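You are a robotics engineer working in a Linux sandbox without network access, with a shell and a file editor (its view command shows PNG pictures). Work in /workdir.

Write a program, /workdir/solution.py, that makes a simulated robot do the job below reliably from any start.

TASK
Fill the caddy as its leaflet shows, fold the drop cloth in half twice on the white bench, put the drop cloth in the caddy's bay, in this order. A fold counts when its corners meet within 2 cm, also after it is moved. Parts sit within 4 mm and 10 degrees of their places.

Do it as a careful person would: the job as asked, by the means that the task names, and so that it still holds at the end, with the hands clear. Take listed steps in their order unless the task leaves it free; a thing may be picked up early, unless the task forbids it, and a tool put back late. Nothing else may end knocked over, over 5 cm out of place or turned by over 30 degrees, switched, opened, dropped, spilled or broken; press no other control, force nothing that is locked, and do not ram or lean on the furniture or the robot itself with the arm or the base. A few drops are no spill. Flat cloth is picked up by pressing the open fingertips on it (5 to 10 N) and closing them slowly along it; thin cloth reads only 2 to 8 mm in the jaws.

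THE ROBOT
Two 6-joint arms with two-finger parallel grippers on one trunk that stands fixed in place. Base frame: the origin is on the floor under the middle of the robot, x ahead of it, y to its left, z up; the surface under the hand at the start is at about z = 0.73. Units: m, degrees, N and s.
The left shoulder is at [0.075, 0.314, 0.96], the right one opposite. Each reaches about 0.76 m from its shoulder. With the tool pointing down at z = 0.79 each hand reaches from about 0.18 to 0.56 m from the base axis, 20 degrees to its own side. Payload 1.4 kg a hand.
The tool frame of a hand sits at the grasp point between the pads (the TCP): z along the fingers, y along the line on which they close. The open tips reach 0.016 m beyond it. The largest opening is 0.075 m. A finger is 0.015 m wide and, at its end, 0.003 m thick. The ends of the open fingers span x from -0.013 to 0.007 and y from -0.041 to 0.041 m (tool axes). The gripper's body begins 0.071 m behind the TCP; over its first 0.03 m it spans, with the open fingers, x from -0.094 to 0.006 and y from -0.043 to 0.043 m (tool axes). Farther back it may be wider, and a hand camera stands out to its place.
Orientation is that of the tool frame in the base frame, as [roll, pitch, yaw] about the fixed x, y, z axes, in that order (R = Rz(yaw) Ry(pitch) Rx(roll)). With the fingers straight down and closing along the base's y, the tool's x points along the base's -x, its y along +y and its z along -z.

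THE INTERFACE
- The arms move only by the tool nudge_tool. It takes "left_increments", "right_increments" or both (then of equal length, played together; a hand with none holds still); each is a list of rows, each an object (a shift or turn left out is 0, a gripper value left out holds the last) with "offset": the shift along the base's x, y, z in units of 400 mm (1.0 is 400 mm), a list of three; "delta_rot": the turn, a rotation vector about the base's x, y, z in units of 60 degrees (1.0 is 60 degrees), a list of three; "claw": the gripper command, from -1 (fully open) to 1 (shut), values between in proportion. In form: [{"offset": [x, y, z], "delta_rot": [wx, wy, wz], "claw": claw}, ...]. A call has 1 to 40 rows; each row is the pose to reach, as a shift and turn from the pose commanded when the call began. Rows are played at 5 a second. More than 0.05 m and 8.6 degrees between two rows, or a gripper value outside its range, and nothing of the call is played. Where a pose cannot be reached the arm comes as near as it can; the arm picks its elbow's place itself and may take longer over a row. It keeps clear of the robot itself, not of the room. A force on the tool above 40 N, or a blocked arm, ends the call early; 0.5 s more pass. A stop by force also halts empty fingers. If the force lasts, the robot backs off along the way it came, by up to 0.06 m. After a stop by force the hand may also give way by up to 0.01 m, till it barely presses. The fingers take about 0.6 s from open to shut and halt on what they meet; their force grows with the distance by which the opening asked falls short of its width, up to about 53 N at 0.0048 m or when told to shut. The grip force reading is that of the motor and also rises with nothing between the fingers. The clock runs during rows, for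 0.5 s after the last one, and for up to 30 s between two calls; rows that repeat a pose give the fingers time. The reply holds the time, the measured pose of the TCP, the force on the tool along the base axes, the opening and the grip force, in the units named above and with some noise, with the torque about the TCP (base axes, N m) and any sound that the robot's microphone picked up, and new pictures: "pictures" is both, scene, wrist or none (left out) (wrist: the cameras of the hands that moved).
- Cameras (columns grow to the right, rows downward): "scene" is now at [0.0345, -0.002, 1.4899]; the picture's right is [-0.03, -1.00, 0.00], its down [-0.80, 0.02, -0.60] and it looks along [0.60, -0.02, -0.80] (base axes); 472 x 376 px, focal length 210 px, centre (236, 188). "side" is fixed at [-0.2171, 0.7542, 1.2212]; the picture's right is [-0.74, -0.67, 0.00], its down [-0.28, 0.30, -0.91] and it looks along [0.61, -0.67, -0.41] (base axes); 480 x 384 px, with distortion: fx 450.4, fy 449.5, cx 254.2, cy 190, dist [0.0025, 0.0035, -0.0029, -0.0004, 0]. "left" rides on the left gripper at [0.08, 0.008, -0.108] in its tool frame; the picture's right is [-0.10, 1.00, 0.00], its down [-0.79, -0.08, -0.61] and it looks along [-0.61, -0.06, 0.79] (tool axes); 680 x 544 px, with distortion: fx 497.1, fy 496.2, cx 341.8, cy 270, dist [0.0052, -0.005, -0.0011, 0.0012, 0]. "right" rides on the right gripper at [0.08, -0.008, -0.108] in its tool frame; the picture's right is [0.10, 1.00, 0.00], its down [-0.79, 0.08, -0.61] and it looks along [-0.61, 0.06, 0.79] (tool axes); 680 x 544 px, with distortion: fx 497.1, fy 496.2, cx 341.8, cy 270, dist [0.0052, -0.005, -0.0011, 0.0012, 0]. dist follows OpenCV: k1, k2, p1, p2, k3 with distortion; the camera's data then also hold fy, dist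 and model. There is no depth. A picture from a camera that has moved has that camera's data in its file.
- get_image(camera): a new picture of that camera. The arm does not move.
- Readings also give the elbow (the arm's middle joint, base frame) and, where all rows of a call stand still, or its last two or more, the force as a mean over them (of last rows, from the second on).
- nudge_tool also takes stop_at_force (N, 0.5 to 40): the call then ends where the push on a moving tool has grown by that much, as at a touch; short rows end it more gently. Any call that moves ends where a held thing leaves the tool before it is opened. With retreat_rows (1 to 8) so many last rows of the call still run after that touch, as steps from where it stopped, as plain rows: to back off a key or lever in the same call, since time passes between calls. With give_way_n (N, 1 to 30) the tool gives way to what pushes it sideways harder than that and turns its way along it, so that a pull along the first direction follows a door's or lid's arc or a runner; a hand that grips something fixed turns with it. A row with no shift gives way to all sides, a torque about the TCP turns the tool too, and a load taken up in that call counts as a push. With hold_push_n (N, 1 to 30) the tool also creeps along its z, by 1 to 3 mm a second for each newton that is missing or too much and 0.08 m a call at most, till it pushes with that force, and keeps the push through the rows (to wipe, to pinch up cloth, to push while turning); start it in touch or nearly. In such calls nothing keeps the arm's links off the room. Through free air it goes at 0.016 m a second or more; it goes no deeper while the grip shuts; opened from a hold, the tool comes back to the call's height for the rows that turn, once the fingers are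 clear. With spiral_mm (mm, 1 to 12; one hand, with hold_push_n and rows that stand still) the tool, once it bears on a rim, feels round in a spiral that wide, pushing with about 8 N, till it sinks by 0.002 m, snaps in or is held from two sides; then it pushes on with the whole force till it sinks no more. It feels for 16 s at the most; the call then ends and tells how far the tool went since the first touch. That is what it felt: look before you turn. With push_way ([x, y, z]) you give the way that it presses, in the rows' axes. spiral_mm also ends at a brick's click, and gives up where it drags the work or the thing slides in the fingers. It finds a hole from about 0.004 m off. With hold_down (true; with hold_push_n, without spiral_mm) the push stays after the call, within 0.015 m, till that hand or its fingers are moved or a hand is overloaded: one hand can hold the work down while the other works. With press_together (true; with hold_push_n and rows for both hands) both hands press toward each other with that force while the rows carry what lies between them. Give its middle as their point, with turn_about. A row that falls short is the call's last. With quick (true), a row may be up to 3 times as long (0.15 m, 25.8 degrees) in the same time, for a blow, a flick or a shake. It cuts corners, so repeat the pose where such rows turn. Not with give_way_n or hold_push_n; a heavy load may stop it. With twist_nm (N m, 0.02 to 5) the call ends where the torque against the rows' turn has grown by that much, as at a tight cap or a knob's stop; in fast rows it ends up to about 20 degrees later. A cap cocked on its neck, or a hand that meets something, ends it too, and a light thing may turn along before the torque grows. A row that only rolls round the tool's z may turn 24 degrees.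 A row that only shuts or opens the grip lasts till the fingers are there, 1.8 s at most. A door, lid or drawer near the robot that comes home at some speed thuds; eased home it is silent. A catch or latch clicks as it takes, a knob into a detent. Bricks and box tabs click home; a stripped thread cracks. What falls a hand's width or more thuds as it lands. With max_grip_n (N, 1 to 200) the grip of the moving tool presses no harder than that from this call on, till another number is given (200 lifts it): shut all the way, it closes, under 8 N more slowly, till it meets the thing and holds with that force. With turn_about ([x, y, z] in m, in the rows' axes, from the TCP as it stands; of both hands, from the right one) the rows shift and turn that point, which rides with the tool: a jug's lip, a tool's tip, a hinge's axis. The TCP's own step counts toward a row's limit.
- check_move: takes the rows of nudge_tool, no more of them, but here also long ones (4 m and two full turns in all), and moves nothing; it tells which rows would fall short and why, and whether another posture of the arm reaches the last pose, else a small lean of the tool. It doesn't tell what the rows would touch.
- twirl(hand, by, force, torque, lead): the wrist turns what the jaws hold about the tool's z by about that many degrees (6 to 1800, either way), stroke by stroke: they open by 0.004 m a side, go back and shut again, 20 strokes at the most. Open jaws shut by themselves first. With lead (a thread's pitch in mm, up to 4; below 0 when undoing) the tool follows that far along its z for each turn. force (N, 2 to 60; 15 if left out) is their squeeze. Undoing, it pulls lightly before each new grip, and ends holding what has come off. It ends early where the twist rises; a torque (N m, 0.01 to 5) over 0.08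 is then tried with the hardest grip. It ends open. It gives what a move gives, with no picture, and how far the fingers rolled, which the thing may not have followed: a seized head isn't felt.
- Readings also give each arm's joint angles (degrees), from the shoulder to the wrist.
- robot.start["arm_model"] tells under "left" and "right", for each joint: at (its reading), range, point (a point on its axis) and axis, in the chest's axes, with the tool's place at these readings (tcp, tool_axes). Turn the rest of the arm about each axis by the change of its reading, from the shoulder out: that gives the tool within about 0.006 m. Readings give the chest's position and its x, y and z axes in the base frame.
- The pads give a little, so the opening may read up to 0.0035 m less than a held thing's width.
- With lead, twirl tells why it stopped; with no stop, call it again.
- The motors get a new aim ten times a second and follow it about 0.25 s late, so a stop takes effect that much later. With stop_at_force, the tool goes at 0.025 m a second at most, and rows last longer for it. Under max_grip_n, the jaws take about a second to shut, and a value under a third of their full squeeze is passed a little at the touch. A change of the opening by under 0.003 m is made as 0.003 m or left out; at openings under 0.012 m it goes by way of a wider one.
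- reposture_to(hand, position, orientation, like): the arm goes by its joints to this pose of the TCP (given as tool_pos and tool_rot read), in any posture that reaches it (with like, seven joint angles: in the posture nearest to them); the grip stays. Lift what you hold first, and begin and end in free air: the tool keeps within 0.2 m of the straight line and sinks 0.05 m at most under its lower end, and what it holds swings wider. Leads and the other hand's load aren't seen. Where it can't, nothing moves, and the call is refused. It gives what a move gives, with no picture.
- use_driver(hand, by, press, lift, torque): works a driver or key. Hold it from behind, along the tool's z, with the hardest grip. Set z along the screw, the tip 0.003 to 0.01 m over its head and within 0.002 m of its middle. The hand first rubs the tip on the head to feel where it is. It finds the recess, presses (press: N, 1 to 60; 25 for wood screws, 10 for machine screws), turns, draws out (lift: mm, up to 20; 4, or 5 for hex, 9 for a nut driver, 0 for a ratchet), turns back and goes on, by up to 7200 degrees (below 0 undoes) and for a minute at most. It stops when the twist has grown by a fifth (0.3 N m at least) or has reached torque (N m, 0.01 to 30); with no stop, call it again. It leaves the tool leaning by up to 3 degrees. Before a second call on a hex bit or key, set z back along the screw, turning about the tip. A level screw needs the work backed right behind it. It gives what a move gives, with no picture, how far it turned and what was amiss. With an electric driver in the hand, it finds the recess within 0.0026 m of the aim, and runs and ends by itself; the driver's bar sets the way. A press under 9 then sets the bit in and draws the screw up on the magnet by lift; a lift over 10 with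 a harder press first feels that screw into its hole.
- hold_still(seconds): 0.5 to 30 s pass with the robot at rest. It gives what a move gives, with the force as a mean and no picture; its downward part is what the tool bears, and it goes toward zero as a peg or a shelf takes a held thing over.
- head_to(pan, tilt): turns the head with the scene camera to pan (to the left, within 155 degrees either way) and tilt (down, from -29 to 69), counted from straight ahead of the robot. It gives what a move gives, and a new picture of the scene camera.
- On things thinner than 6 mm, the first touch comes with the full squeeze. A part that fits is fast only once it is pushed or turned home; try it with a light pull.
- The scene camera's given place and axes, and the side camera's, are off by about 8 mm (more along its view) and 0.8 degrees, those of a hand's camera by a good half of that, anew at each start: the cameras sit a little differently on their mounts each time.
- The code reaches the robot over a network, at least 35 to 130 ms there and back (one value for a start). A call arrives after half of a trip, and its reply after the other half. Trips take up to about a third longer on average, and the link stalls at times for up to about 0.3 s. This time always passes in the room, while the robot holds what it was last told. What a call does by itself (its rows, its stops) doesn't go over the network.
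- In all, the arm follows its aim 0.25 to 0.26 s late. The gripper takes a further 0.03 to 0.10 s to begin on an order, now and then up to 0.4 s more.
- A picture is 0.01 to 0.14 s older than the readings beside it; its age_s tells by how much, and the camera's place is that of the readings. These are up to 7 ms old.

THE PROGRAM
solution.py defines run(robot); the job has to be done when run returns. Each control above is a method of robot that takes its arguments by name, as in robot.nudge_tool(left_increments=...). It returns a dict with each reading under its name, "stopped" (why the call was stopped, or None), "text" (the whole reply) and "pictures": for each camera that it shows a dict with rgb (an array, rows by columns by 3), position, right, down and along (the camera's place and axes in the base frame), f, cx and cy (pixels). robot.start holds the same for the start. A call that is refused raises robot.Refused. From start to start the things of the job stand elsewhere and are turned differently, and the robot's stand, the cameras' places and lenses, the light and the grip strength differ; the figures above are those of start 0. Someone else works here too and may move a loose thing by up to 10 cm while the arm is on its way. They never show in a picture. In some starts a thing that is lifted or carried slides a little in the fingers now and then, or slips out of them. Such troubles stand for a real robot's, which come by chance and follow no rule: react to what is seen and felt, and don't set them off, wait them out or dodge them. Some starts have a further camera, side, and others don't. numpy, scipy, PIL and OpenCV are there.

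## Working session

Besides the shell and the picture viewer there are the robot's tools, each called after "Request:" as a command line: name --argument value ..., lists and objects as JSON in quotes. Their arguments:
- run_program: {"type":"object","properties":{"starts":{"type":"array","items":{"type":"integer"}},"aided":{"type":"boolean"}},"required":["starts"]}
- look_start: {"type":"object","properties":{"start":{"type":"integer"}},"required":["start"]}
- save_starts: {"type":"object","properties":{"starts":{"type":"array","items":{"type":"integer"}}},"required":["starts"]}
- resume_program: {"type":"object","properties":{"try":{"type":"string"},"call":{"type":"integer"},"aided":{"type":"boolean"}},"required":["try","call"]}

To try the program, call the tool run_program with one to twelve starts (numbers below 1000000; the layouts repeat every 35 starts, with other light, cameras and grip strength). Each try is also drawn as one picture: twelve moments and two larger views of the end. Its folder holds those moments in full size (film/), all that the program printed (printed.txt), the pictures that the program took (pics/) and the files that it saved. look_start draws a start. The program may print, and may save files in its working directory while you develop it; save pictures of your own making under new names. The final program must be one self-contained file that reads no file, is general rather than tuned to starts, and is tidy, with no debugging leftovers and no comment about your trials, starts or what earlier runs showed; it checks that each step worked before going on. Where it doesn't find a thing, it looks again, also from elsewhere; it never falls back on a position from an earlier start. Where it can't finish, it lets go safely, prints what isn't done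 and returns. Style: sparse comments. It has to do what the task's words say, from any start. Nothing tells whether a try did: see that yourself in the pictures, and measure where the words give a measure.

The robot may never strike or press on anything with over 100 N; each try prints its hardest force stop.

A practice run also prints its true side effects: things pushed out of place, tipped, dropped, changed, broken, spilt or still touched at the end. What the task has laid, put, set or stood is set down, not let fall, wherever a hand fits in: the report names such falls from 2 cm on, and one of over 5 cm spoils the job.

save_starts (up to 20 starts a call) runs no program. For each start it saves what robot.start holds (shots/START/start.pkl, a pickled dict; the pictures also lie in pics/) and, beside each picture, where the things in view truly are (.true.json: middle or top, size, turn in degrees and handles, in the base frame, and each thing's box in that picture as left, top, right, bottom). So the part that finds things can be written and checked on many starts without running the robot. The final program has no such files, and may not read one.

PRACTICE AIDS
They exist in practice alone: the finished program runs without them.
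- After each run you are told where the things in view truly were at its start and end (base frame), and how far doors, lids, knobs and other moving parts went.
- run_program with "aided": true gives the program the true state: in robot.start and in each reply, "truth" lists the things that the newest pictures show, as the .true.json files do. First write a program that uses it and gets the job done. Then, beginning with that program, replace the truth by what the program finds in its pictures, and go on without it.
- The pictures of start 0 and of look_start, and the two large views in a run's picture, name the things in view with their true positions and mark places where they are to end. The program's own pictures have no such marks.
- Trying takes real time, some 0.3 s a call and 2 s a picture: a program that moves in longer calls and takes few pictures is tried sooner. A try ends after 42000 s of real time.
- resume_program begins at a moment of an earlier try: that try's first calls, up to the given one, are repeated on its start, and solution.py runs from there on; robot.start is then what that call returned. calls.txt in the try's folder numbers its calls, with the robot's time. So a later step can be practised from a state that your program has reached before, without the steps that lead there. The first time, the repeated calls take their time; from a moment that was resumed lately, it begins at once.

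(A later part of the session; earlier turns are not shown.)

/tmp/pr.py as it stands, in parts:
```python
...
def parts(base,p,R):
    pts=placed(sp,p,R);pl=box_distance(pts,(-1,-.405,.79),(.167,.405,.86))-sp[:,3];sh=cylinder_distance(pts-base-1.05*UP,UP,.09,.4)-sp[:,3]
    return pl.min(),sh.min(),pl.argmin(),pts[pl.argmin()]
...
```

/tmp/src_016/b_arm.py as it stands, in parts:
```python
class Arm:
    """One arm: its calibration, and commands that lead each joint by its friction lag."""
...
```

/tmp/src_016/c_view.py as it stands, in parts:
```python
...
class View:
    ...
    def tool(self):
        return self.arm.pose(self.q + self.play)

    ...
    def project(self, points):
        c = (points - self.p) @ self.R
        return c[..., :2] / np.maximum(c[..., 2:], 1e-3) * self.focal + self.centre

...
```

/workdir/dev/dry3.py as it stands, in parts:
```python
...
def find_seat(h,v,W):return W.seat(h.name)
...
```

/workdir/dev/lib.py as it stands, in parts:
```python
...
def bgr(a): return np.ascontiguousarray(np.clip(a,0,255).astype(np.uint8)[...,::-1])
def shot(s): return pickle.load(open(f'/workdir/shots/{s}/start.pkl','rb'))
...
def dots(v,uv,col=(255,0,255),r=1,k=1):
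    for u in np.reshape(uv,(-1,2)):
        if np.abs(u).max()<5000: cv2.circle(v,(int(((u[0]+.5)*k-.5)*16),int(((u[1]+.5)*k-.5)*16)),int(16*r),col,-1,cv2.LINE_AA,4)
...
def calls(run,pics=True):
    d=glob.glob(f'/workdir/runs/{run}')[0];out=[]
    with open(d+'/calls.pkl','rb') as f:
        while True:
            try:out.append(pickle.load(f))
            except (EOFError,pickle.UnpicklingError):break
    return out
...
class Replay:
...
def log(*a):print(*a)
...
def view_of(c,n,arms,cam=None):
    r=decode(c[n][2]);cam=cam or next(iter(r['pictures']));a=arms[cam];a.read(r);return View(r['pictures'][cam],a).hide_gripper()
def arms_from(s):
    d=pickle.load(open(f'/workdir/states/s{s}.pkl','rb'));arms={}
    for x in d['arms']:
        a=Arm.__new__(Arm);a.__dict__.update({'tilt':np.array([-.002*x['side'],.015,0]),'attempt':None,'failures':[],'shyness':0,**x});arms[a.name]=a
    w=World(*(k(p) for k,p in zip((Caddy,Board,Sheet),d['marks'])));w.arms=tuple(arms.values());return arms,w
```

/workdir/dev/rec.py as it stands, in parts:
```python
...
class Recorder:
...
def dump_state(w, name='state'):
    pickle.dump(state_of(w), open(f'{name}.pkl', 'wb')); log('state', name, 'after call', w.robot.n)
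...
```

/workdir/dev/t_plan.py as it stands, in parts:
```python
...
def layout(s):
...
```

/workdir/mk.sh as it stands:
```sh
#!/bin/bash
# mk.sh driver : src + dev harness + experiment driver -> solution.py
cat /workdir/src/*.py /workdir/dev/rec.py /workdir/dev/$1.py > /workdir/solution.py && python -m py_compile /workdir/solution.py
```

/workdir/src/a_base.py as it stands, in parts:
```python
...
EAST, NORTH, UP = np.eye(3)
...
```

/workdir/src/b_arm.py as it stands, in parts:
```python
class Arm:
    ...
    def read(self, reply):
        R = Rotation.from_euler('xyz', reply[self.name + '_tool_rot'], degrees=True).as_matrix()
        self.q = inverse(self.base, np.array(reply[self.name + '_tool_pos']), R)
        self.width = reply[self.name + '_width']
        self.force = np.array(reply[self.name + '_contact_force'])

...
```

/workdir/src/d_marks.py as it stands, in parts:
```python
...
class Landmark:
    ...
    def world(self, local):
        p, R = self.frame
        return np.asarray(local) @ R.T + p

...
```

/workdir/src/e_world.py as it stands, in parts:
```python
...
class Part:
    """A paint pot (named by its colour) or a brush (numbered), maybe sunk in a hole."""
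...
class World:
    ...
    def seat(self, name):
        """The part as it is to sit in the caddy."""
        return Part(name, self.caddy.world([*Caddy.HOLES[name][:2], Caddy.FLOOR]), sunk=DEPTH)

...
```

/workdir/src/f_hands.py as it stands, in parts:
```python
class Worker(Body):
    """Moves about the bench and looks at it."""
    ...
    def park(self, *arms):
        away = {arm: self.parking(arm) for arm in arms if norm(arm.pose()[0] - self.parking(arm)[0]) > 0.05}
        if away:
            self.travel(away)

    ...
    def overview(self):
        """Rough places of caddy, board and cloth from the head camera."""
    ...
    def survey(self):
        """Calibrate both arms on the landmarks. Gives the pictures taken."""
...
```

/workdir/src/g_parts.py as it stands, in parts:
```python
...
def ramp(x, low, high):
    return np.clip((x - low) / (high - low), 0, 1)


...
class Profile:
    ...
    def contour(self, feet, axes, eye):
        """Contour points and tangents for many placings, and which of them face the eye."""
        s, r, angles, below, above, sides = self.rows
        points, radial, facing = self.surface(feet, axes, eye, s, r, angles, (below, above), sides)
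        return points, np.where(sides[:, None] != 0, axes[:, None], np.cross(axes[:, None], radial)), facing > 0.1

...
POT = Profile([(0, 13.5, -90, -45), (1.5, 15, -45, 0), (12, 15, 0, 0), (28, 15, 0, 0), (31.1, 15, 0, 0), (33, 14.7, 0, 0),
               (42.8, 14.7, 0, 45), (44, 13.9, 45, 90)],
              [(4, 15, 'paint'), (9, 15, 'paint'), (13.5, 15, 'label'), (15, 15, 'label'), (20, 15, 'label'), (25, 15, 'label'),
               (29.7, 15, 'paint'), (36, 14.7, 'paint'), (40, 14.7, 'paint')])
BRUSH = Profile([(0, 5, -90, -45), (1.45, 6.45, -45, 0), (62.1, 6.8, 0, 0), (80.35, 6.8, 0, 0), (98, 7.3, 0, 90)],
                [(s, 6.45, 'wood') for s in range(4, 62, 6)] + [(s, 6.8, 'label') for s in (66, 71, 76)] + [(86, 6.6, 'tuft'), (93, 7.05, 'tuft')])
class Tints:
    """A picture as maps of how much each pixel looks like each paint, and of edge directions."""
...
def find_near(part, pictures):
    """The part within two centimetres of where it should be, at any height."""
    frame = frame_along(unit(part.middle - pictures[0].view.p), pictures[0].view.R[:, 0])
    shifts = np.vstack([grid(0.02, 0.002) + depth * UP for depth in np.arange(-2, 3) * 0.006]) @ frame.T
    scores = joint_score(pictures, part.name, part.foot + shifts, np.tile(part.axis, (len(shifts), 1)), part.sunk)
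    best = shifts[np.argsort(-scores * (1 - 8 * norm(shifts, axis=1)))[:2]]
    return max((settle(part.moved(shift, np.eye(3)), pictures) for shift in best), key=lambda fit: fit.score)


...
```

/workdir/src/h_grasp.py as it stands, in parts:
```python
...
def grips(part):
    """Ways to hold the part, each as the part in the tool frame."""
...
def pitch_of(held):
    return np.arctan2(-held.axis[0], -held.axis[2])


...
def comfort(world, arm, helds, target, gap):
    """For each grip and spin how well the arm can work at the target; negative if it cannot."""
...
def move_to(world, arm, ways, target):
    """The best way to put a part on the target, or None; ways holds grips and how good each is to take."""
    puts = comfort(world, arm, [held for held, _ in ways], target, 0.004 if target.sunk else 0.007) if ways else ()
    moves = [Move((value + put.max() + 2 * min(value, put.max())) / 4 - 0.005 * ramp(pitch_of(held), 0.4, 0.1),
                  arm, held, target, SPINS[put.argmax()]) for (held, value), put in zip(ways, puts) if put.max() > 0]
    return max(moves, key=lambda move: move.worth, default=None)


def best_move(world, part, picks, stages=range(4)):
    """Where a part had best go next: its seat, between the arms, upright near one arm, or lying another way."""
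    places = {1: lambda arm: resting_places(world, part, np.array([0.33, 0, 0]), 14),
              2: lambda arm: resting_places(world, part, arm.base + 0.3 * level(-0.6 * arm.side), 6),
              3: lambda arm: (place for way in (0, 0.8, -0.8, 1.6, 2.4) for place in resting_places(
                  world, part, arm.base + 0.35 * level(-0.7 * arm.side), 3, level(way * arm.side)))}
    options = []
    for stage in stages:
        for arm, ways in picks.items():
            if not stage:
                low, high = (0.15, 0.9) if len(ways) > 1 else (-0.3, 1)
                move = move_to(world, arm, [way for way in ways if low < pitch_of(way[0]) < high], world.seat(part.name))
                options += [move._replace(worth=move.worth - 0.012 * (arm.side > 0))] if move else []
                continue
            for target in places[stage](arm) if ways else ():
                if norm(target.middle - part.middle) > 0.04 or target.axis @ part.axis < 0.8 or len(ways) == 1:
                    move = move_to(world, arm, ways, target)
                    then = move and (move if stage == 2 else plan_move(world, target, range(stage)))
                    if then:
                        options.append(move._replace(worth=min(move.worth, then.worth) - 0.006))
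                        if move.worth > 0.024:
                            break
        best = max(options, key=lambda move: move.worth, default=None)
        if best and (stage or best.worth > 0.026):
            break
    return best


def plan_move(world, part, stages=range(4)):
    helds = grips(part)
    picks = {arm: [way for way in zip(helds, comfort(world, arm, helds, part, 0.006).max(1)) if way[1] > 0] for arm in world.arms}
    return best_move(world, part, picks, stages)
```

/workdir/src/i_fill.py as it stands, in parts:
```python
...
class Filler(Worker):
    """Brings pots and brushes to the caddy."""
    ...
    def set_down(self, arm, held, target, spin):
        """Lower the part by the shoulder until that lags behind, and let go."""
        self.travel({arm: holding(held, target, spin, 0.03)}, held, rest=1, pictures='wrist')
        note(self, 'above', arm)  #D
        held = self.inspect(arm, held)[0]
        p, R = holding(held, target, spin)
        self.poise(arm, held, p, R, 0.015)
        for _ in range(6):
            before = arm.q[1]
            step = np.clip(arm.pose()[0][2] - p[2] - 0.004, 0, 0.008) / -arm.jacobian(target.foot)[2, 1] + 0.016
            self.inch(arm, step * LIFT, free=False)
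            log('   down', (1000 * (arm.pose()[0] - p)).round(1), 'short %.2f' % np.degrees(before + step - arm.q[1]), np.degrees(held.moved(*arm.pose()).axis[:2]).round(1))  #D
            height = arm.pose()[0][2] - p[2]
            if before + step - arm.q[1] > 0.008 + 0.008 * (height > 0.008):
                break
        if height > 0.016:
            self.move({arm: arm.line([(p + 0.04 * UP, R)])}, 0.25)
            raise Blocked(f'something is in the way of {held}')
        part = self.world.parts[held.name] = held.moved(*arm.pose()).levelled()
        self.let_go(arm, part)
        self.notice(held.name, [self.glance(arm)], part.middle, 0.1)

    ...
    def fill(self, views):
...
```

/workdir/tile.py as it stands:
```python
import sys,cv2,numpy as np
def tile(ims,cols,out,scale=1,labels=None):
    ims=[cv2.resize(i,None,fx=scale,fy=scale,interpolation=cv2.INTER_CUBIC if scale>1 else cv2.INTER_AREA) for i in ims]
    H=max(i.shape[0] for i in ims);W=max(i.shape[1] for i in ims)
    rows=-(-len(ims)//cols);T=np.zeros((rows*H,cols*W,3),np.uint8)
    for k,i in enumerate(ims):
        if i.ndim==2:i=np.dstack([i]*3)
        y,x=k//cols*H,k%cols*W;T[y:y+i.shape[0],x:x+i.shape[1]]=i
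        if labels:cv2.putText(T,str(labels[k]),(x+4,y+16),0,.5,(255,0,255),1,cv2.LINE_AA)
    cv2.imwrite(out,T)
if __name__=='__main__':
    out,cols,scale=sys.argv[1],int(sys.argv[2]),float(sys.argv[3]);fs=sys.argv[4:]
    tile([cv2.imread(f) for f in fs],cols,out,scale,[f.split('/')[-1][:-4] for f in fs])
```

```bash
cd /workdir; cat /tmp/bash_jobs.1000/de32cbe35e9e/rc; cat /tmp/p1.txt /tmp/p2.txt | cut -c1-220; ps aux | grep t_plan | head
```

```text
0
0 41s red l53b r25.30|yel l25b r25.31|gre l55b r25.31|blu l25b r25.31|whi l30b r25.31|bla l25b r25.31|0 l30b r25.35|1 l30b r30.34|2 l30b r30.34
1 289s red l25C r25.30|yel l113L l60b r40.26|gre r35.27|blu l25b l25b l25b l25b|whi X|bla l25C r25.31|blu l25b l25b l25b l25b|whi l-50b r30.26|blu l25b l25b l25b l25b|FAIL|0 l40b r25.35|1 l40b r25.34|2 r50.27
2 51s red X|yel l25C r25.32|gre l-52C r25.32|blu l25C r25.31|whi l30C r25.31|bla l30C r25.32|red l120L l53C r25.32|0 l35b r25.35|1 l35b r30.34|2 l35b r30.34
3 20s red l25C r35.31|yel l45C r35.31|gre l30C r35.31|blu r50.26|whi l45C r45.30|bla l25C r50.30|0 l25b r40.29|1 l25b r50.24|2 r50.20
4 76s red l25C r25.31|yel l25C r25.31|gre l25C r25.31|blu l-30C r25.32|whi l45C r25.32|bla l60C r20.31|0 l35b r25.33|1 l35b r30.33|2 l35b r25.32
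5 78s red l25b r40.30|yel l25b r25.30|gre l-60L r45.24|blu l25b r40.30|whi l25b r25.31|bla l25b r25.31|0 l30b r25.35|1 l25b r25.34|2 l25b r25.34
6 38s red l25C r40.29|yel l25C r25.30|gre l50C r25.30|blu l25C r35.31|whi l30C r25.31|bla r50.28|0 l25b r35.32|1 l25b r35.32|2 l30b r35.32
7 32s red l30b r20.31|yel l30b r20.30|gre l30b r25.31|blu l30b r25.30|whi l35b r25.30|bla r35.26|0 l30b r25.34|1 l30b r30.33|2 l30b r25.33
8 82s red l25C r25.32|yel l25C r25.31|gre l-75L l53C r20.31|blu l25C r25.31|whi l35C r25.30|bla l-25C r25.30|0 l30b r25.35|1 l30b r30.33|2 l30b r30.33
9 30s red l25C r25.32|yel l30C r25.32|gre l25C r25.31|blu r40.27|whi l30C r20.31|bla l25C r20.31|0 l35b r25.35|1 l35b r30.34|2 l35b r25.34
10 33s red l25C r25.31|yel l25C r25.31|gre r50.25|blu l25C r25.31|whi l120L l53C r25.30|bla l-120L l53C r25.30|0 l25b r25.34|1 l25b r30.33|2 l25b r25.33
11 54s red l25C r25.31|yel l53C r20.31|gre l25C r25.32|blu l25C r25.30|whi l-20C r25.30|bla l30C r25.31|0 l35b r25.35|1 l35b r30.34|2 l35b r30.34
12 43s red l25C r25.32|yel l25C r25.32|gre r35.26|blu l30C r25.31|whi l25C r25.30|bla l20C r25.31|0 l35b r25.35|1 l35b r25.34|2 l35b r30.33
13 25s red l25b r25.30|yel l25b r25.30|gre l30b r25.30|blu l30b r25.31|whi l25b r25.32|bla l25b r25.31|0 l25b r25.35|1 l25b r25.35|2 l25b r25.34
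14 42s red r40.28|yel l25C r25.31|gre l53C r25.32|blu l25C r25.31|whi l25C r25.31|bla l35C r25.32|0 l25b r35.32|1 l25b r35.32|2 l30b r35.31
15 54s red l105L l60C r25.32|yel l25C r25.31|gre l25C r25.31|blu l30C r25.32|whi l25C r25.32|bla l25C r25.31|0 l35b r25.35|1 l35b r30.33|2 l35b r30.32
16 31s red l30C r35.30|yel l25C r35.30|gre l25C r35.31|blu l40C r45.30|whi l25C r50.30|bla r45.27|0 l25b r40.29|1 l25b r45.24|2 r50.23
17 32s red l25b r25.30|yel l25b r25.31|gre l40b r25.31|blu l53b r25.32|whi l25b r25.32|bla r35.29|0 l35b r25.35|1 l35b r25.34|2 l35b r25.35
18 25s red r50.26|yel l53C r40.29|gre l25C r25.30|blu l35C r45.30|whi l25C r35.31|bla l30C r25.31|0 l35b r25.35|1 l35b r25.34|2 l35b r25.34
19 84s red l-15C r45.29|yel l25C r30.30|gre l25C r25.31|blu l25C r45.30|whi r50.24|bla l-113L l45C r25.31|0 l35b r25.35|1 l35b r25.34|2 l35b r25.34
agent    10525  0.0  0.0   4320  2696 ?        S    18:18   0:00 grep t_plan
```

```bash
cd /workdir && python - <<'EOF'
p='src/i_fill.py'; s=open(p).read()
s=s.replace("            if before + step - arm.q[1] > 0.008 + 0.008 * (height > 0.008):\n","            if height < -0.015 or before + step - arm.q[1] > 0.008 + 0.008 * (height > 0.008):\n")
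open(p,'w').write(s)
EOF
cat > /tmp/t1.py <<'EOF'
__name__='x';exec(open('/workdir/dev/t_plan.py').read())
W=layout(1);st=shot(1);arms=[Arm(h,st) for h in ('left','right')];W.arms=arms
print(W.caddy.place,W.board.place,W.sheet.place)
for n,p in W.parts.items():print(n,p.middle,p.axis)
for n in ('red','yellow','green'):W.parts[n]=W.seat(n)
for k in range(3):
    t0=time.time();m0=plan_move(W,W.parts['blue'],range(1));m=plan_move(W,W.parts['blue'])
    print(m0 and (m0.arm.name,m0.worth),m.arm.name,m.worth,m.target.foot,time.time()-t0);W.parts['blue']=m.target
print(W.seat('blue').foot)
for a in arms:
    H=grips(W.parts['blue']);c=comfort(W,a,H,W.seat('blue'),.004).max(1);print(a.name,[(round(np.degrees(pitch_of(h))),round(1000*v)) for h,v in zip(H,c) if v>0])
EOF
OMP_NUM_THREADS=1 timeout 300 python /tmp/t1.py
```

```text
[ 0.388  -0.405  -1.4137] [ 0.37    0.245  -1.5708] [ 0.3945 -0.0205  0.    ]
0 [0.475 0.297 0.791] [0. 0. 1.]
1 [0.475 0.245 0.791] [0. 0. 1.]
2 [0.475 0.193 0.791] [0. 0. 1.]
red [0.282 0.275 0.764] [0. 0. 1.]
yellow [0.55  0.272 0.745] [ 0.9986 -0.0523  0.    ]
green [0.23  0.196 0.764] [0. 0. 1.]
blue [0.359 0.35  0.752] [0. 0. 1.]
white [0.173 0.31  0.752] [0. 0. 1.]
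black [0.302 0.342 0.752] [0. 0. 1.]
None left 0.028663676587923653 [0.3076 0.2056 0.742 ] 12.124710083007812
None left 0.028014650572714857 [0.2576 0.2056 0.742 ] 19.35459876060486
None left 0.028014650572714857 [0.3076 0.2056 0.742 ] 21.00927710533142
[ 0.2192 -0.3558  0.736 ]
left []
right [(-60, 20), (-55, 18), (-55, 21), (-50, 21), (-50, 22), (-45, 22), (-45, 22), (-40, 22), (-40, 23), (-35, 22), (-35, 25), (-30, 23), (-30, 26), (-25, 24), (-25, 29), (-20, 24), (-20, 30), (-15, 25), (-15, 31), (-10, 25), (-10, 31), (-5, 24), (-5, 28), (0, 23)]
```

```bash
cd /workdir && python - <<'EOF'
p='src/h_grasp.py'; s=open(p).read()
s=s.replace("""                low, high = (0.15, 0.9) if len(ways) > 1 else (-0.3, 1)
                move = move_to(world, arm, [way for way in ways if low < pitch_of(way[0]) < high], world.seat(part.name))
""","""                move = move_to(world, arm, [way for way in ways if abs(pitch_of(way[0]) - 0.35) < 0.55 + 0.15 * (len(ways) == 1)],
                               world.seat(part.name))
""")
s=s.replace("- 0.005 * ramp(pitch_of(held), 0.4, 0.1),","- 0.005 * ramp(pitch_of(held), 0.4, 0.1)\n                  - 0.005 * (target.sunk and pitch_of(held) < 0.15),")
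open(p,'w').write(s)
EOF
export OMP_NUM_THREADS=1; timeout 400 python dev/t_plan.py 1 &
cat > /tmp/t2.py <<'EOF'
exec(open('/workdir/dev/lib.py').read())
def note(*a):pass
for s,n,name in ((12,32,0),):
    c=calls(f'016_start{s}');arms,W=arms_from(s)
    for k in (n,):
        v=view_of(c,k,arms);p,R=v.tool()
        held=Part(name,p-.066*UP);t0=time.time();W.done=set()
        r=find_seat(held,v,W);print(s,k,r and r.foot,time.time()-t0)
EOF
timeout 300 python /tmp/t2.py; wait; grep -n -E 'MOVE|notice' runs/016_start16/log.txt | head -20; grep -n -E 'MOVE|notice|hover' runs/016_start7/log.txt | head
```

```text
12 32 [ 0.3686 -0.4218  0.7327] 0.02821516990661621
1 36s red l25C r25.30|yel l113L l60b r40.26|gre r35.27|blu l25C r-10.21|whi X|bla l25C r25.31|whi l-50b r30.26|0 l40b r25.35|1 l40b r25.34|2 r50.27
1:MOVE white right pitch 50 worth 0.029 [ 0.6514 -0.4394  0.736 ] t 4
3:   notice white [0.4014 0.2713 0.7673] [ 0.01 -0.02  1.  ] 0.40 0.29
4:MOVE white right pitch 50 worth 0.028 [ 0.6514 -0.4394  0.736 ] t 11
6:   notice white [0.4003 0.2699 0.7672] [ 0.01 -0.02  1.  ] 0.39 0.32
30:   notice white [ 0.6582 -0.442   0.7536] [-0.01  0.    1.  ] 0.28 0.28
32:MOVE 1 left pitch 40 worth 0.027 [ 0.33   -0.1875  0.73  ] t 42
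34:   notice 1 [0.4791 0.2402 0.7907] [ 0. -0.  1.] 0.40 0.40
46:   notice 1 [ 0.3575 -0.2449  0.7373] [-0.43  0.9   0.  ] 0.19 0.16
47:MOVE 1 right pitch 45 worth 0.023 [ 0.6486 -0.3308  0.736 ] t 72
49:   notice 1 [ 0.3343 -0.2953  0.7426] [0.18 0.98 0.01] 0.17 0.12
50:MOVE 1 left pitch -52 worth 0.009 [0.2925 0.225  0.742 ] t 101
52:   notice 1 [ 0.3675 -0.3315  0.7433] [ 0.98 -0.2  -0.01] 0.11 0.07
53:   notice 1 [ 0.3158 -0.4605  0.7422] [-0.98  0.18 -0.  ] 0.13 0.00
54:   notice 1 [ 0.2101 -0.4978  0.7788] [0.05 0.   1.  ] 0.14 0.03
55:   notice 1 [ 0.593  -0.3035  0.7432] [ 0.98 -0.2   0.01] 0.11 0.04
56:   notice 1 [ 0.3256 -0.2943  0.7378] [-0.26 -0.97 -0.  ] 0.14 0.11
57:   notice 1 [ 0.6043 -0.3063  0.7605] [ 1.   -0.09 -0.  ] 0.08 0.03
58:   notice 1 [ 0.3538 -0.4642  0.7419] [-0.98  0.18  0.01] 0.14 0.09
59:   notice 1 [ 0.586  -0.4397  0.7607] [0.2  0.98 0.01] 0.13 0.07
60:   notice 1 [ 0.5866 -0.4739  0.761 ] [ 0. -1.  0.] 0.12 0.02
1:MOVE red right pitch 45 worth 0.028 [ 0.3167 -0.2221  0.736 ] t 4
2:2 hover right p [0.306  0.2353 0.8034] pitch 43.2 F [-0.7 -3.3  2.3] w 0.0518 g 0.0 stop None
3:   notice red [0.3311 0.3281 0.7654] [ 0.01 -0.01  1.  ] 0.13 0.13
4:   notice red [0.3218 0.2976 0.766 ] [ 0.01 -0.01  1.  ] 0.37 0.25
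5:MOVE red right pitch 45 worth 0.028 [ 0.3167 -0.2221  0.736 ] t 27
6:6 hover right p [0.3034 0.2527 0.823 ] pitch 45.1 F [-3.3 -6.6  2.2] w 0.0518 g 0.1 stop None
7:   notice red [0.3318 0.3424 0.7655] [-0.   -0.02  1.  ] 0.12 0.08
8:   notice red [0.3211 0.2977 0.7668] [ 0.01 -0.01  1.  ] 0.41 0.36
9:MOVE red right pitch 45 worth 0.028 [ 0.3167 -0.2221  0.736 ] t 49
10:10 hover right p [0.302  0.2495 0.8216] pitch 45.2 F [-4.5 -8.1  1.5] w 0.0518 g 0.0 stop None
```

```bash
cd /workdir && export OMP_NUM_THREADS=1; sed -n 40,49p runs/016_start16/log.txt | cut -c1-150; cat > /tmp/t2.py <<'EOF'
exec(open('/workdir/dev/lib.py').read())
ims=[]
for s,n,part in ((16,26,Part(1,[.33,-.1875,.73])),(7,2,Part('red',[.3218,.2976-.008,.733]))):
    c=calls(f'016_start{s}');arms,W=arms_from(s)
    v=view_of(c,n,arms);t0=time.time();P=Tints(v,W)
    f=find_near(part,[P]);print(s,f.middle,f.axis,f.score,time.time()-t0)
    im=bgr(v.image);pts,_,fa=(POT if f.is_pot else BRUSH).contour(f.foot[None],f.axis[None],v.p);dots(im,v.project(pts[0][fa[0]]));ims.append(im[:400])
cv2.imwrite('/tmp/s.png',np.hstack(ims))
EOF
timeout 300 python /tmp/t2.py
```

```text
21 above left p [ 0.3312 -0.1896  0.8174] pitch 40.3 F [ 0.8 -0.1  2.6] w 0.0122 g 30.5 stop None
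   held scores [0.38, 0.38, 0.08]
   held [37.5 -0.2 44.3] 40.3 moved [ 0. -0. -0.] 0.38
   down [ 1.9 -2.3  8.5] short 1.73 [-0.4  0.8]
   opening moved [-0.1 -0.1 -0.1]
26 left left p [ 0.3103 -0.149   0.8261] pitch 41.0 F [ 3.2 -5.1 -2. ] w 0.0364 g 0.1 stop None
   notice 1 [ 0.3575 -0.2449  0.7373] [-0.43  0.9   0.  ] 0.19 0.16
MOVE 1 right pitch 45 worth 0.023 [ 0.6486 -0.3308  0.736 ] t 72
28 hover right p [ 0.3545 -0.1976  0.8292] pitch 54.7 F [ 3.7  0.1 14.6] w 0.0245 g 2.4 stop None
   notice 1 [ 0.3343 -0.2953  0.7426] [0.18 0.98 0.01] 0.17 0.12
16 [ 0.3315 -0.1894  0.7896] [0.0106 0.0206 0.9997] 0.47118521916933104 0.24582362174987793
7 [0.3169 0.294  0.7772] [ 0.0116 -0.0086  0.9999] 0.1204282749672102 0.1912519931793213
```

View /tmp/s.png

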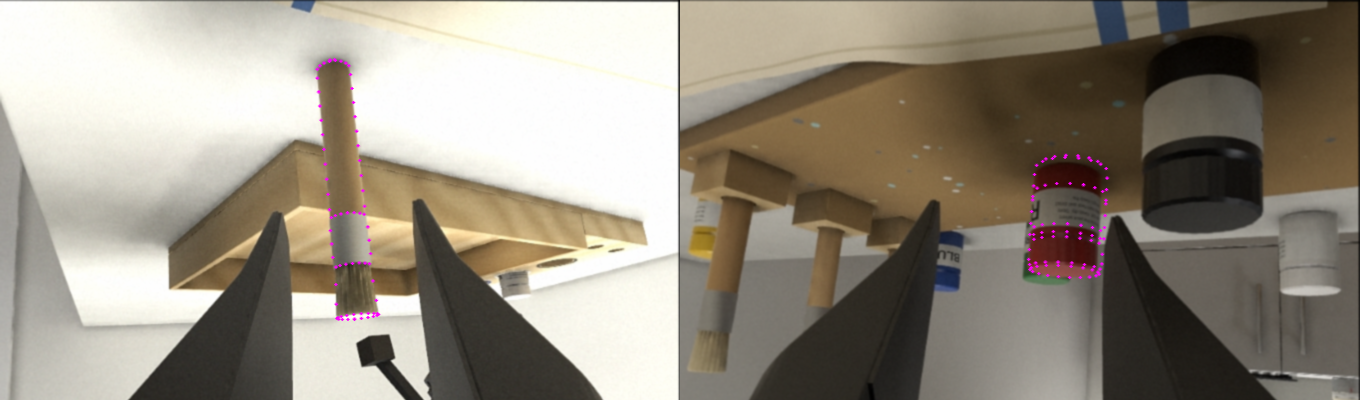

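```bash
cd /workdir && sed -i 's/for depth in np.arange(-2, 3) \* 0.006\]/for depth in np.arange(-3, 4) * 0.007]/' src/g_parts.py && cat dev/x9.py && cat /tmp/h.py dev/sheet.py; ls runs/013_start0 | head -20
```

```text
if 'Fake' not in globals(): Fake = int
def setup(robot):
    w = fresh_state(Worker, Recorder(robot)); oc = np.array(w.robot.truth['drop cloth']['own_corners'])
    true = Sheet([*oc.mean(0)[:2], bearing(oc[3] + oc[2] - oc[0] - oc[1])]); sh = Sheet(w.world.sheet.place)
    w.mine = lambda p: sh.world(true.local(np.array(p)))
    for c in PAINTS:
        t = w.robot.truth.get(c + ' paint pot')
        if t and not isinstance(robot, Fake): w.world.parts[c] = Part(c, w.mine(t['centre']) - [0, 0, .022])
    return w
def show(w, tag, cams=('scene',)):
    c, top, op = corners_now(w, cams); log('   CLOTH', tag, w.robot.n, 't %.0f' % w.reply['time'], c.round(3).tolist(), top, op); return w.mine(c)
def plan(w, tips, wishes, *a, **k):
    t = time.time(); poses, lack = fit_attitudes(w.world, tips, wishes, *a, **k)
    dev = lambda R, wish: (lambda d: '%d/%d' % (np.degrees(wrap(d[0])), np.degrees(norm(d[1:]))))(attitude_of(R) - wish)
    log('   GAPS %.3f' % lack, ' | '.join(' '.join(dev(R[i], wishes[arm][i]) for i in ((-1,) if len(R) < 3 else (3, 6, 9, -1))) for arm, (p, R) in poses.items()))
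    if lack > .012: raise Trouble('lack')
    return poses
class Nip:
    def __init__(s, a, point, heading, opening, lean, inward=None, tilt=0):
        radial = bearing(point - a.base); s.a, s.point, s.opening, s.slide, s.roll = a, point, opening, np.zeros(3), 0
        s.heading = radial + wrap(heading - radial); s.wish = attitude(s.heading, radians(lean))
        if inward is not None:
            t = radians(tilt); s.slide = opening / 2 * (inward * (2 - cos(t)) - UP * sin(t)); s.roll = np.sign(inward @ level(heading + pi / 2)) * sin(t); s.wish[1:] += t * inward[:2]
def pinch(w, nips, force=6, rows=6, least=0):
    arms = [n.a for n in nips]
    poses = plan(w, {n.a: n.point - np.outer([1, 0], n.slide) for n in nips}, {n.a: [n.wish] * 2 for n in nips}, [3, .5, .5], .04, {n.a: n.roll for n in nips})
    for n in nips: n.pose = tip_pose(n.point - n.slide, attitude_of(poses[n.a][1][1]))
    at = lambda dz, out=0: {n.a: n.a.raised(n.pose[0] + out * n.a.side * NORTH, n.pose[1], n.pose[0][2] + dz) for n in nips}
    if max(norm(a.pose()[0] - p) for a, (p, R) in at(0).items()) > .07: w.travel(at(.05, .03 * (len(nips) - 1)), openings={n.a: n.opening for n in nips})
    w.reach(at(.015), tries=1, openings={n.a: n.opening for n in nips}); w.reach(at(.006), .0015, speed=.25, pictures='wrist'); note(w, 'over', *arms)
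    log('   goal', [n.pose[0] for n in nips], [round(n.opening, 4) for n in nips])
    q0 = {a: a.aim - a.q for a in arms}
    w.move({a: a.line([(p - .004 * UP, R)]) for a, (p, R) in at(0).items()}, .15, free=False); note(w, 'touched', *arms)
    for attempt in range(3):
        goal = {a: push_aim(a, -force * UP) for a in arms}; left = {n.a: min(1, n.a.width / n.opening) for n in nips}
        w.send({a: list(np.linspace(a.aim, goal[a], 4)[1:]) for a in arms}, {a: min(a.width, n.opening) for a, n in zip(arms, nips)}); note(w, 'pressed', *arms)
        dq = {n.a: n.a.joints(n.a.pose()[0] + n.slide * left[n.a], n.a.pose()[1]) - n.a.q for n in nips}; k = max(2, round(rows * max(left.values()))); t = np.arange(1, k + 1) / k
        ok = w.send({a: list(goal[a] + np.outer(t, dq[a])) for a in arms}, {n.a: n.opening * left[n.a] * (1 - t) for n in nips}); note(w, 'closed', *arms)
        if ok: break
    if arms[-1].width < least:
        show(w, 'thin', (arms[-1].name,)); w.send({a: [a.aim] * rows for a in arms}, {n.a: n.opening * np.arange(1, rows + 1) / rows for n in nips}); w.send({a: list(np.linspace(a.aim, a.q + a.lag[:, 0], 3)) for a in arms})
        w.move({a: a.line([at(.02)[a]]) for a in arms}, .4, pictures='wrist'); show(w, 'undone'); return False
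    if ok: w.send({a: list(np.linspace(a.aim, a.q + a.lag[:, 0], 3)) for a in arms}, pictures='wrist')
    note(w, 'eased', *arms); return True
def tip_now(a): p, R = a.pose(); return p + R @ [.001, 0, .0145]
def drape(w, arms, hang, goal, way, spin, back=20, stretch=0, floor=BENCH, high=0, lead=.05, drag=.015, vary=False):
    tips = np.array([tip_now(a) for a in arms]); mid = tips.mean(0); offs = (tips - mid) * [1, 1, 0]; offs += unit(offs) * stretch / 2
    begin = goal - way * (hang + drag + .5 * lead); top = max(floor + hang + .024, high); bent = at_height(begin + way * lead, floor + hang - .018); end = at_height(goal, floor + .009)
    keys = [(at_height(mid, z), 0) for z in (mid[2], BENCH + .25 * hang, BENCH + .65 * hang, BENCH + hang + .024)]
    keys += [(at_height(mid + t * (begin - mid), top), t) for t in (.33, .66, 1)] + [(at_height(begin, floor + hang + .012), 1)]
    keys += [(bent + t * (end - bent), 1) for t in (0, .25, .5, .75, 1)]
    way_of = {a: np.array([c + about(UP, spin * t) @ off for c, t in keys]) for a, off in zip(arms, offs)}; wishes = {}
    for a in arms:
        now = attitude_of(a.pose()[1]); now[0] = bearing(tip_now(a) - a.base) + wrap(now[0] - bearing(tip_now(a) - a.base))
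        wishes[a] = np.array([[now[0] + spin * t, *((about(UP, spin * t) @ [*now[1:], 0])[:2] - radians(back) * way[:2] * np.clip((k - 8) / 4, 0, 1))] for k, (c, t) in enumerate(keys)])
    weights = np.full((len(keys), 3), .4); weights[:, 0] = .8; weights[0] = 10; weights[6:9] = 1.2, .8, .8
    poses = plan(w, way_of, wishes, weights, 0.); first = 1
    for last, speed in ((4, .5), (7, .5), (9, .25), (13, .4)):
        if last == 7 and vary:
            for more in (.008, -.008, 0):
                w.move({a: a.line([(p[3] + more / 2 * unit(off), R[3])]) for (a, (p, R)), off in zip(poses.items(), offs)}, .3); note(w, 'arc 5', *arms); show(w, 'arc', ('side',))
        w.move({a: a.line(list(zip(p[first:last], R[first:last]))) for a, (p, R) in poses.items()}, speed, rest=2 * (last == 7), pictures='both' if last != 9 else 'scene'); note(w, 'arc %d' % last, *arms); first = last
        show(w, 'arc', ('side',) if last != 13 else ('scene',))
        if last == 4 and min(a.width for a in arms) < .0007: raise Trouble('lost')
    w.grip({a: .024 for a in arms}, 2)
    out = {a: (a.pose()[0] - .025 * a.pose()[1][:, 2] + .012 * way, a.pose()[1]) for a in arms}
    w.move({a: a.line([a.raised(*pose, pose[0][2] + dz) for dz in (.001, .05)]) for a, pose in out.items()}, .4, pictures='wrist')
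def room(w):
    b = w.world.board.world([[x, y, 0] for x in (-.075, .075) for y in (-.145, .145)]); c = w.world.caddy.world([[x, y, 0] for x in (-.105, .105) for y in (-.188, .188)])
    return c[:, 1].max(), b[:, 1].min()
THETA = float(os.environ.get('THETA', 52)); CX = float(os.environ.get('CX', .405))
def fold1(w, size, drag):
    sh = w.world.sheet; hx, hy = Sheet.HALF; ex, ey = sh.frame[1].T[:2]; w.park(*w.arms); low, high = room(w)
    C = np.array([max(CX, sh.place[0] - .075), np.clip(0, low + .18, high - .18), BENCH]); m = w.mirror = -1 if C[1] > 0 else 1; way = level(m * radians(THETA)); spin = m * radians(THETA) - sh.place[2]
    pinch(w, [Nip(a, sh.world([0, a.side * (hy - .016), .001]), bearing(-a.side * ey), size, 15) for a in w.arms]); show(w, 'pinched')
    drape(w, w.arms, hx - .014, C + way * .085, way, spin, lead=.04, drag=drag)
    c = show(w, 'FOLD1', ('side', 'scene')); log('   FOLD1 errors', size, [np.round([(p - q) @ way, (p - q) @ np.cross(UP, way), p[2] - q[2]], 3) for p, q in ((c[0], c[3]), (c[1], c[2]))], 'centre off', ((c.mean(0) + .1 * way - C) @ np.c_[way, np.cross(UP, way)]).round(3))
    if isinstance(w.robot, Fake): c = np.array([C - .1 * way + s * hy * np.cross(UP, way) for s in (1, -1, -1, 1)]) + .003 * UP
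    if max(norm(c[0] - c[3]), norm(c[1] - c[2])) > .045: raise Trouble('fold 1 too bad')
    for target in (-.08, .06):
        w.travel({a: w.viewpoint(a, C + target * way * a.side * m + a.side * .1 * np.cross(UP, way), .33, 0, 10, lowest=.88) if a.side * m * target < 0 else w.parking(a) for a in w.arms}, pictures='both'); show(w, 'look1', ())
    return c
def fold2(w, c, size, inside, force, drag):
    side = unit((c[3] - c[2]) * [1, 1, 0]); way = np.cross(side, UP); mid = at_height((c[2] + c[3]) / 2, BENCH + .001); strip = (c[0] + c[1] - c[2] - c[3]) @ way / 2
    at_crest, at_open = (w.left, w.right) if way[1] > 0 else (w.right, w.left); m = w.mirror; w.park(*w.arms)
    for more in (0, .006, .012):
        if pinch(w, [Nip(at_crest, mid + (.176 + strip / 2) * way + .002 * UP, bearing(-way), .044, 25), Nip(at_open, mid + (max(strip, 0) + inside + more) * way, bearing(way), size, 25)], force + 600 * more, least=.0029 * (more < .01)): break
    show(w, 'pinched')
    low, high = room(w); C = np.array([max(.40, w.world.sheet.place[0] - .08), max(-.03, low + .15), BENCH]); way2 = level(m * radians(-10))
    drape(w, [at_crest, at_open], .134, C + way2 * .06, way2, m * radians(80) - bearing(way), lead=.04, drag=drag)
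    c = show(w, 'FOLD2', ('side', 'scene')); inward = level(m * radians(80)); log('   FOLD2 spread %.3f' % max(norm(p - q) for p in c for q in c), ((c - c.mean(0)) @ np.c_[way2, inward, UP] * 1000).round().astype(int).tolist(), 'off', ((c.mean(0) - C) @ np.c_[way2, inward]).round(3))
    if isinstance(w.robot, Fake): c = np.array([C - .073 * way2 - .1 * inward] * 4)
    w.travel({w.left: w.viewpoint(w.left, c.mean(0) + .07 * way2 + .1 * inward, .33, 0, 10, lowest=.86), w.right: w.parking(w.right)}, pictures='both'); show(w, 'look2', ()); w.park(w.left)
    return c, way2, inward
def carry(w, c, along, inward, inside, force, tilt):
    if max(norm(p - q) for p in c for q in c) > .05: raise Trouble('fold 2 too bad')
    a = w.right; cad = w.world.caddy; u = unit(.147 * along + .199 * inward); corner = at_height(c.mean(0), BENCH + .0005); corner += u * ((c - corner) @ u).min()
    w.travel({a: w.viewpoint(a, corner + .03 * along + .04 * inward, .28, 0, 0, lowest=.84)}, pictures='wrist'); show(w, 'packet')
    bay = cad.world([0, .055, 0]); best = []; hang = .247 - .035; r0, r1 = bearing(corner - a.base), bearing(bay - a.base)
    for flip in (1, -1):
        laid = inward if flip > 0 else inward - 2 * (inward @ u) * u
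        for k in (0, 1):
            for s in (1, -1):
                spin = cad.place[2] + pi / 2 + k * pi - bearing(laid); way = -flip * about(UP, spin) @ u
                h0 = r0 + wrap(bearing(u) + s * pi / 2 - r0); h1 = r1 + wrap(h0 + spin - r1)
                best.append((max(abs(h0 - r0), abs(h1 - r1)) + .1 * abs(h1 - h0) + 8 * max(0, norm((bay + .08 * way - a.base)[:2]) - .55) + 8 * max(0, norm((bay - .13 * way - a.base)[:2]) - .5), way, h0, h1))
    _, way, h0, h1 = min(best, key=lambda b: b[0])
    for attempt in range(2):
        n = Nip(a, corner + inside * u, h0, inside + .012, 0, u, tilt); pinch(w, [n], force, 7); show(w, 'pinched'); p, R = a.pose()
        w.move({a: a.line([(p + .04 * UP, R)])}, .4, pictures='wrist'); note(w, 'lifted', a); c = show(w, 'lifted'); log('   HELD', (inside, force, tilt), (1000 * (c[:, 2] - BENCH)).round())
        if attempt or c[:, 2].min() > BENCH + .008 or isinstance(w.robot, Fake): break
        w.move({a: a.line([(p + .008 * UP - .02 * u, R)])}, .3); w.grip({a: .04}, 3); w.move({a: a.line([(p + .012 * UP - .045 * u, R), (p + .04 * UP - .045 * u, R)])}, .3, pictures='wrist'); c = show(w, 'back')
        log('   BACK', ((c - corner) @ np.c_[u, np.cross(UP, u), UP] * 1000).round().astype(int).tolist()); corner = at_height(c[c[:, 2].argmin()], BENCH + .0005); inside, force, tilt = .06, 10, 10
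    drape(w, [a], hang, bay + way * .085, way, h1 - h0, 15, floor=BENCH + .008, high=BENCH + hang + .06, lead=.02, drag=-.005)
    c = show(w, 'BAY', ('side', 'scene')); log('   BAY spread %.3f' % max(norm(p - q) for p in c for q in c), (1000 * (cad.local(c) - [0, .055, 0])).round().astype(int).tolist())
    w.travel({a: w.viewpoint(a, bay, .36, 0, 0, lowest=.88)}, pictures='wrist'); show(w, 'end')
PLANS = {1: ((.042, .03), (.044, .018, 10, .045), (.058, 6, 5)), 2: ((.042, .02), (.044, .018, 10, .035), (.058, 6, 10)),
         3: ((.042, .03), (.04, .018, 10, .055), (.058, 6, 20)), 5: ((.042, .03), (.044, .022, 8, .045), (.045, 6, 10)),
         6: ((.038, .02), (.04, .016, 10, .045), (.058, 10, 7)), 7: ((.042, .04), (.044, .018, 10, .03), (.058, 3, 10)),
         9: ((.042, .03), (.038, .022, 10, .045), (.05, 6, 30)), 12: ((.042, .04), (.044, .014, 12, .055), (.06, 10, 14)),
         13: ((.042, .02), (.044, .018, 7, .045), (.05, 6, 6)), 16: ((.042, .03), (.048, .018, 10, .035), (.06, 4, 3))}
def run(robot):
    w = setup(robot); t0 = time.time(); w.robot.head_to(pan=0, tilt=60); P = PLANS[START]
    try: carry(w, *fold2(w, fold1(w, *P[0]), *P[1]), *P[2])
    except Exception: log(traceback.format_exc()); print('ERR')
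    log('real %.0f' % (time.time() - t0))
import sys,re,numpy as np
for r in sys.argv[1:]:
    L=open(f'/workdir/runs/{r}/log.txt').read().split('\n'); print('==',r)
    tips=[]
    for l in L:
        m=re.match(r'\d+ arc (\d+) (\w+) p \[([^\]]*)\]',l)
        if m: tips.append(np.array(m[3].split(),float)); k=m[1]
        if 'CLOTH arc' in l:
            c=np.array(eval(l[l.index('[['):l.index(']]')+2]))
            if k in('7','9') and len(tips)==2:
                mid=np.mean(tips,0); e=(tips[0]-tips[1])*[1,1,0]; d=np.linalg.norm(e); e/=d; n=np.array([e[1],-e[0],0])
                print(k,'tcp z',[int(1000*t[2]-730) for t in tips],'dist %d'%(1000*d),' (fwd,side,z):',' '.join(str(tuple(int(v) for v in np.round(1000*np.array([(p-mid)@n,(p-mid)@e,p[2]-.73])))).replace(' ','') for p in c))
            tips=[]
        if 'errors' in l or 'spread' in l and 'FOLD2' in l: print(l.replace('array','')[:120])
# sheet.py run cam calls... -> /tmp/s.png ; cam may be a list like side,left ; crop via env CROP=x0,y0,x1,y1 (side/scene), K scale
exec(open('/workdir/dev/lib.py').read())
run,cams=sys.argv[1],sys.argv[2].split(',');C=calls(run);want=[int(x) for x in sys.argv[3:]]
crop=[int(x) for x in os.environ['CROP'].split(',')] if 'CROP' in os.environ else None
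W=int(os.environ.get('W',400));ims=[]
for i in want:
    for j in range(i,len(C)):
        p=C[j][2].get('pictures') or {}
        hit=[c for c in cams if c in p]
        if hit:
            for c in hit:
                im=cv2.imdecode(p[c]['rgb'],1)[...,::-1]
                if crop: im=im[crop[1]:crop[3],crop[0]:crop[2]]
                im=cv2.resize(im,(W,int(W*im.shape[0]/im.shape[1])),interpolation=cv2.INTER_CUBIC if W>im.shape[1] else cv2.INTER_AREA).copy()
                cv2.putText(im,f'{j} {c}',(4,16),0,.5,(0,0,255),2);ims.append(im)
            break
n=int(os.environ.get('N',4));h=max(i.shape[0] for i in ims)
out=np.zeros((h*((len(ims)+n-1)//n),W*n,3),np.uint8)
for k,im in enumerate(ims): out[h*(k//n):h*(k//n)+im.shape[0],W*(k%n):W*(k%n+1)]=im
cv2.imwrite(os.environ.get('O','/tmp/s.png'),out)ls: cannot access 'runs/013_start0': No such file or directory
```

```bash
cd /workdir; ls runs | tr '\n' ' '; grep -n "arange(-3, 4)" src/g_parts.py | cut -c1-80
```

```text
002_start0 003_start0 003_start1 003_start7 004_start0 004_start1 005_start0 005_start1 005_start12 005_start13 005_start16 005_start2 005_start3 005_start4 005_start5 005_start6 005_start7 005_start9 006_start13 007_start1 007_start12 007_start13 007_start2 007_start6 008_start1 008_start12 008_start13 008_start16 008_start2 008_start3 008_start6 008_start9 009_start1 010_start1 010_start12 010_start13 010_start16 010_start2 010_start3 010_start6 010_start9 011_start1 011_start13 011_start16 011_start2 011_start3 011_start5 011_start6 011_start9 012_start1 012_start12 012_start13 012_start16 012_start2 012_start3 012_start5 012_start6 012_start7 012_start9 013_start1 013_start12 013_start13 013_start16 013_start2 013_start3 013_start5 013_start6 013_start7 013_start9 014_start1 014_start13 014_start3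 014_start5 015_start0 015_start1 015_start12 015_start13 015_start16 015_start2 015_start3 015_start4 015_start5 015_start6 015_start7 015_start9 016_start0 016_start1 016_start12 016_start13 016_start16 016_start2 016_start3 016_start4 016_start5 016_start6 016_start7 016_start9 195:    shifts = np.vstack([grid(0.02, 0.002) + depth * UP for depth in np.arang
```

```bash
cd /workdir && cat > dev/y4.py <<'EOF'
LIMIT = 1000
def run(robot):
    w = Filler(Recorder(robot)); t0 = time.time()
    try:
        w.world = w.overview(); views = w.survey(); dump_state(w)
        for a in w.arms: log(a.name, 'tilt', a.tilt, 'shift', a.shift, 'offsets', np.degrees(a.offsets))
        w.fill(views); w.park(*w.arms); w.robot.head_to(pan=-10, tilt=55)
    except Exception: log(traceback.format_exc()); print('ERR')
    log('real %.0f' % (time.time() - t0), 'sim', w.reply['time'], 'done', w.world.done); print(len(w.world.done))
EOF
./mk.sh y4 && export OMP_NUM_THREADS=1 && cat > /tmp/t3.py <<'EOF'
exec(open('/workdir/dev/lib.py').read())
# survey on an old recording up to the new low views, then the low views with a fake robot
R=Replay('014_start3');w=Worker(R);t0=time.time()
w.world=w.overview()
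try: w.survey()
except EndOfLog as e: print('end',e)
for a in w.arms:print(a.tilt,a.shift,np.degrees(a.offsets))
print(time.time()-t0,w.world.sheet.place)
EOF
timeout 500 python /tmp/t3.py 2>&1 | tail
```

```text
low views 0
[-0.0034 -0.0007  0.    ] [-0.0107  0.0091 -0.0001] [ 0.0008  0.349   0.5936 -2.4219 -0.7619  0.521 ]
[ 0.0052 -0.0003  0.    ] [ 0.0006  0.0003 -0.0027] [0.1871 1.0241 0.0344 1.5203 0.0019 1.9211]
16.880110025405884 [ 0.4891 -0.0165 -0.0083]
```

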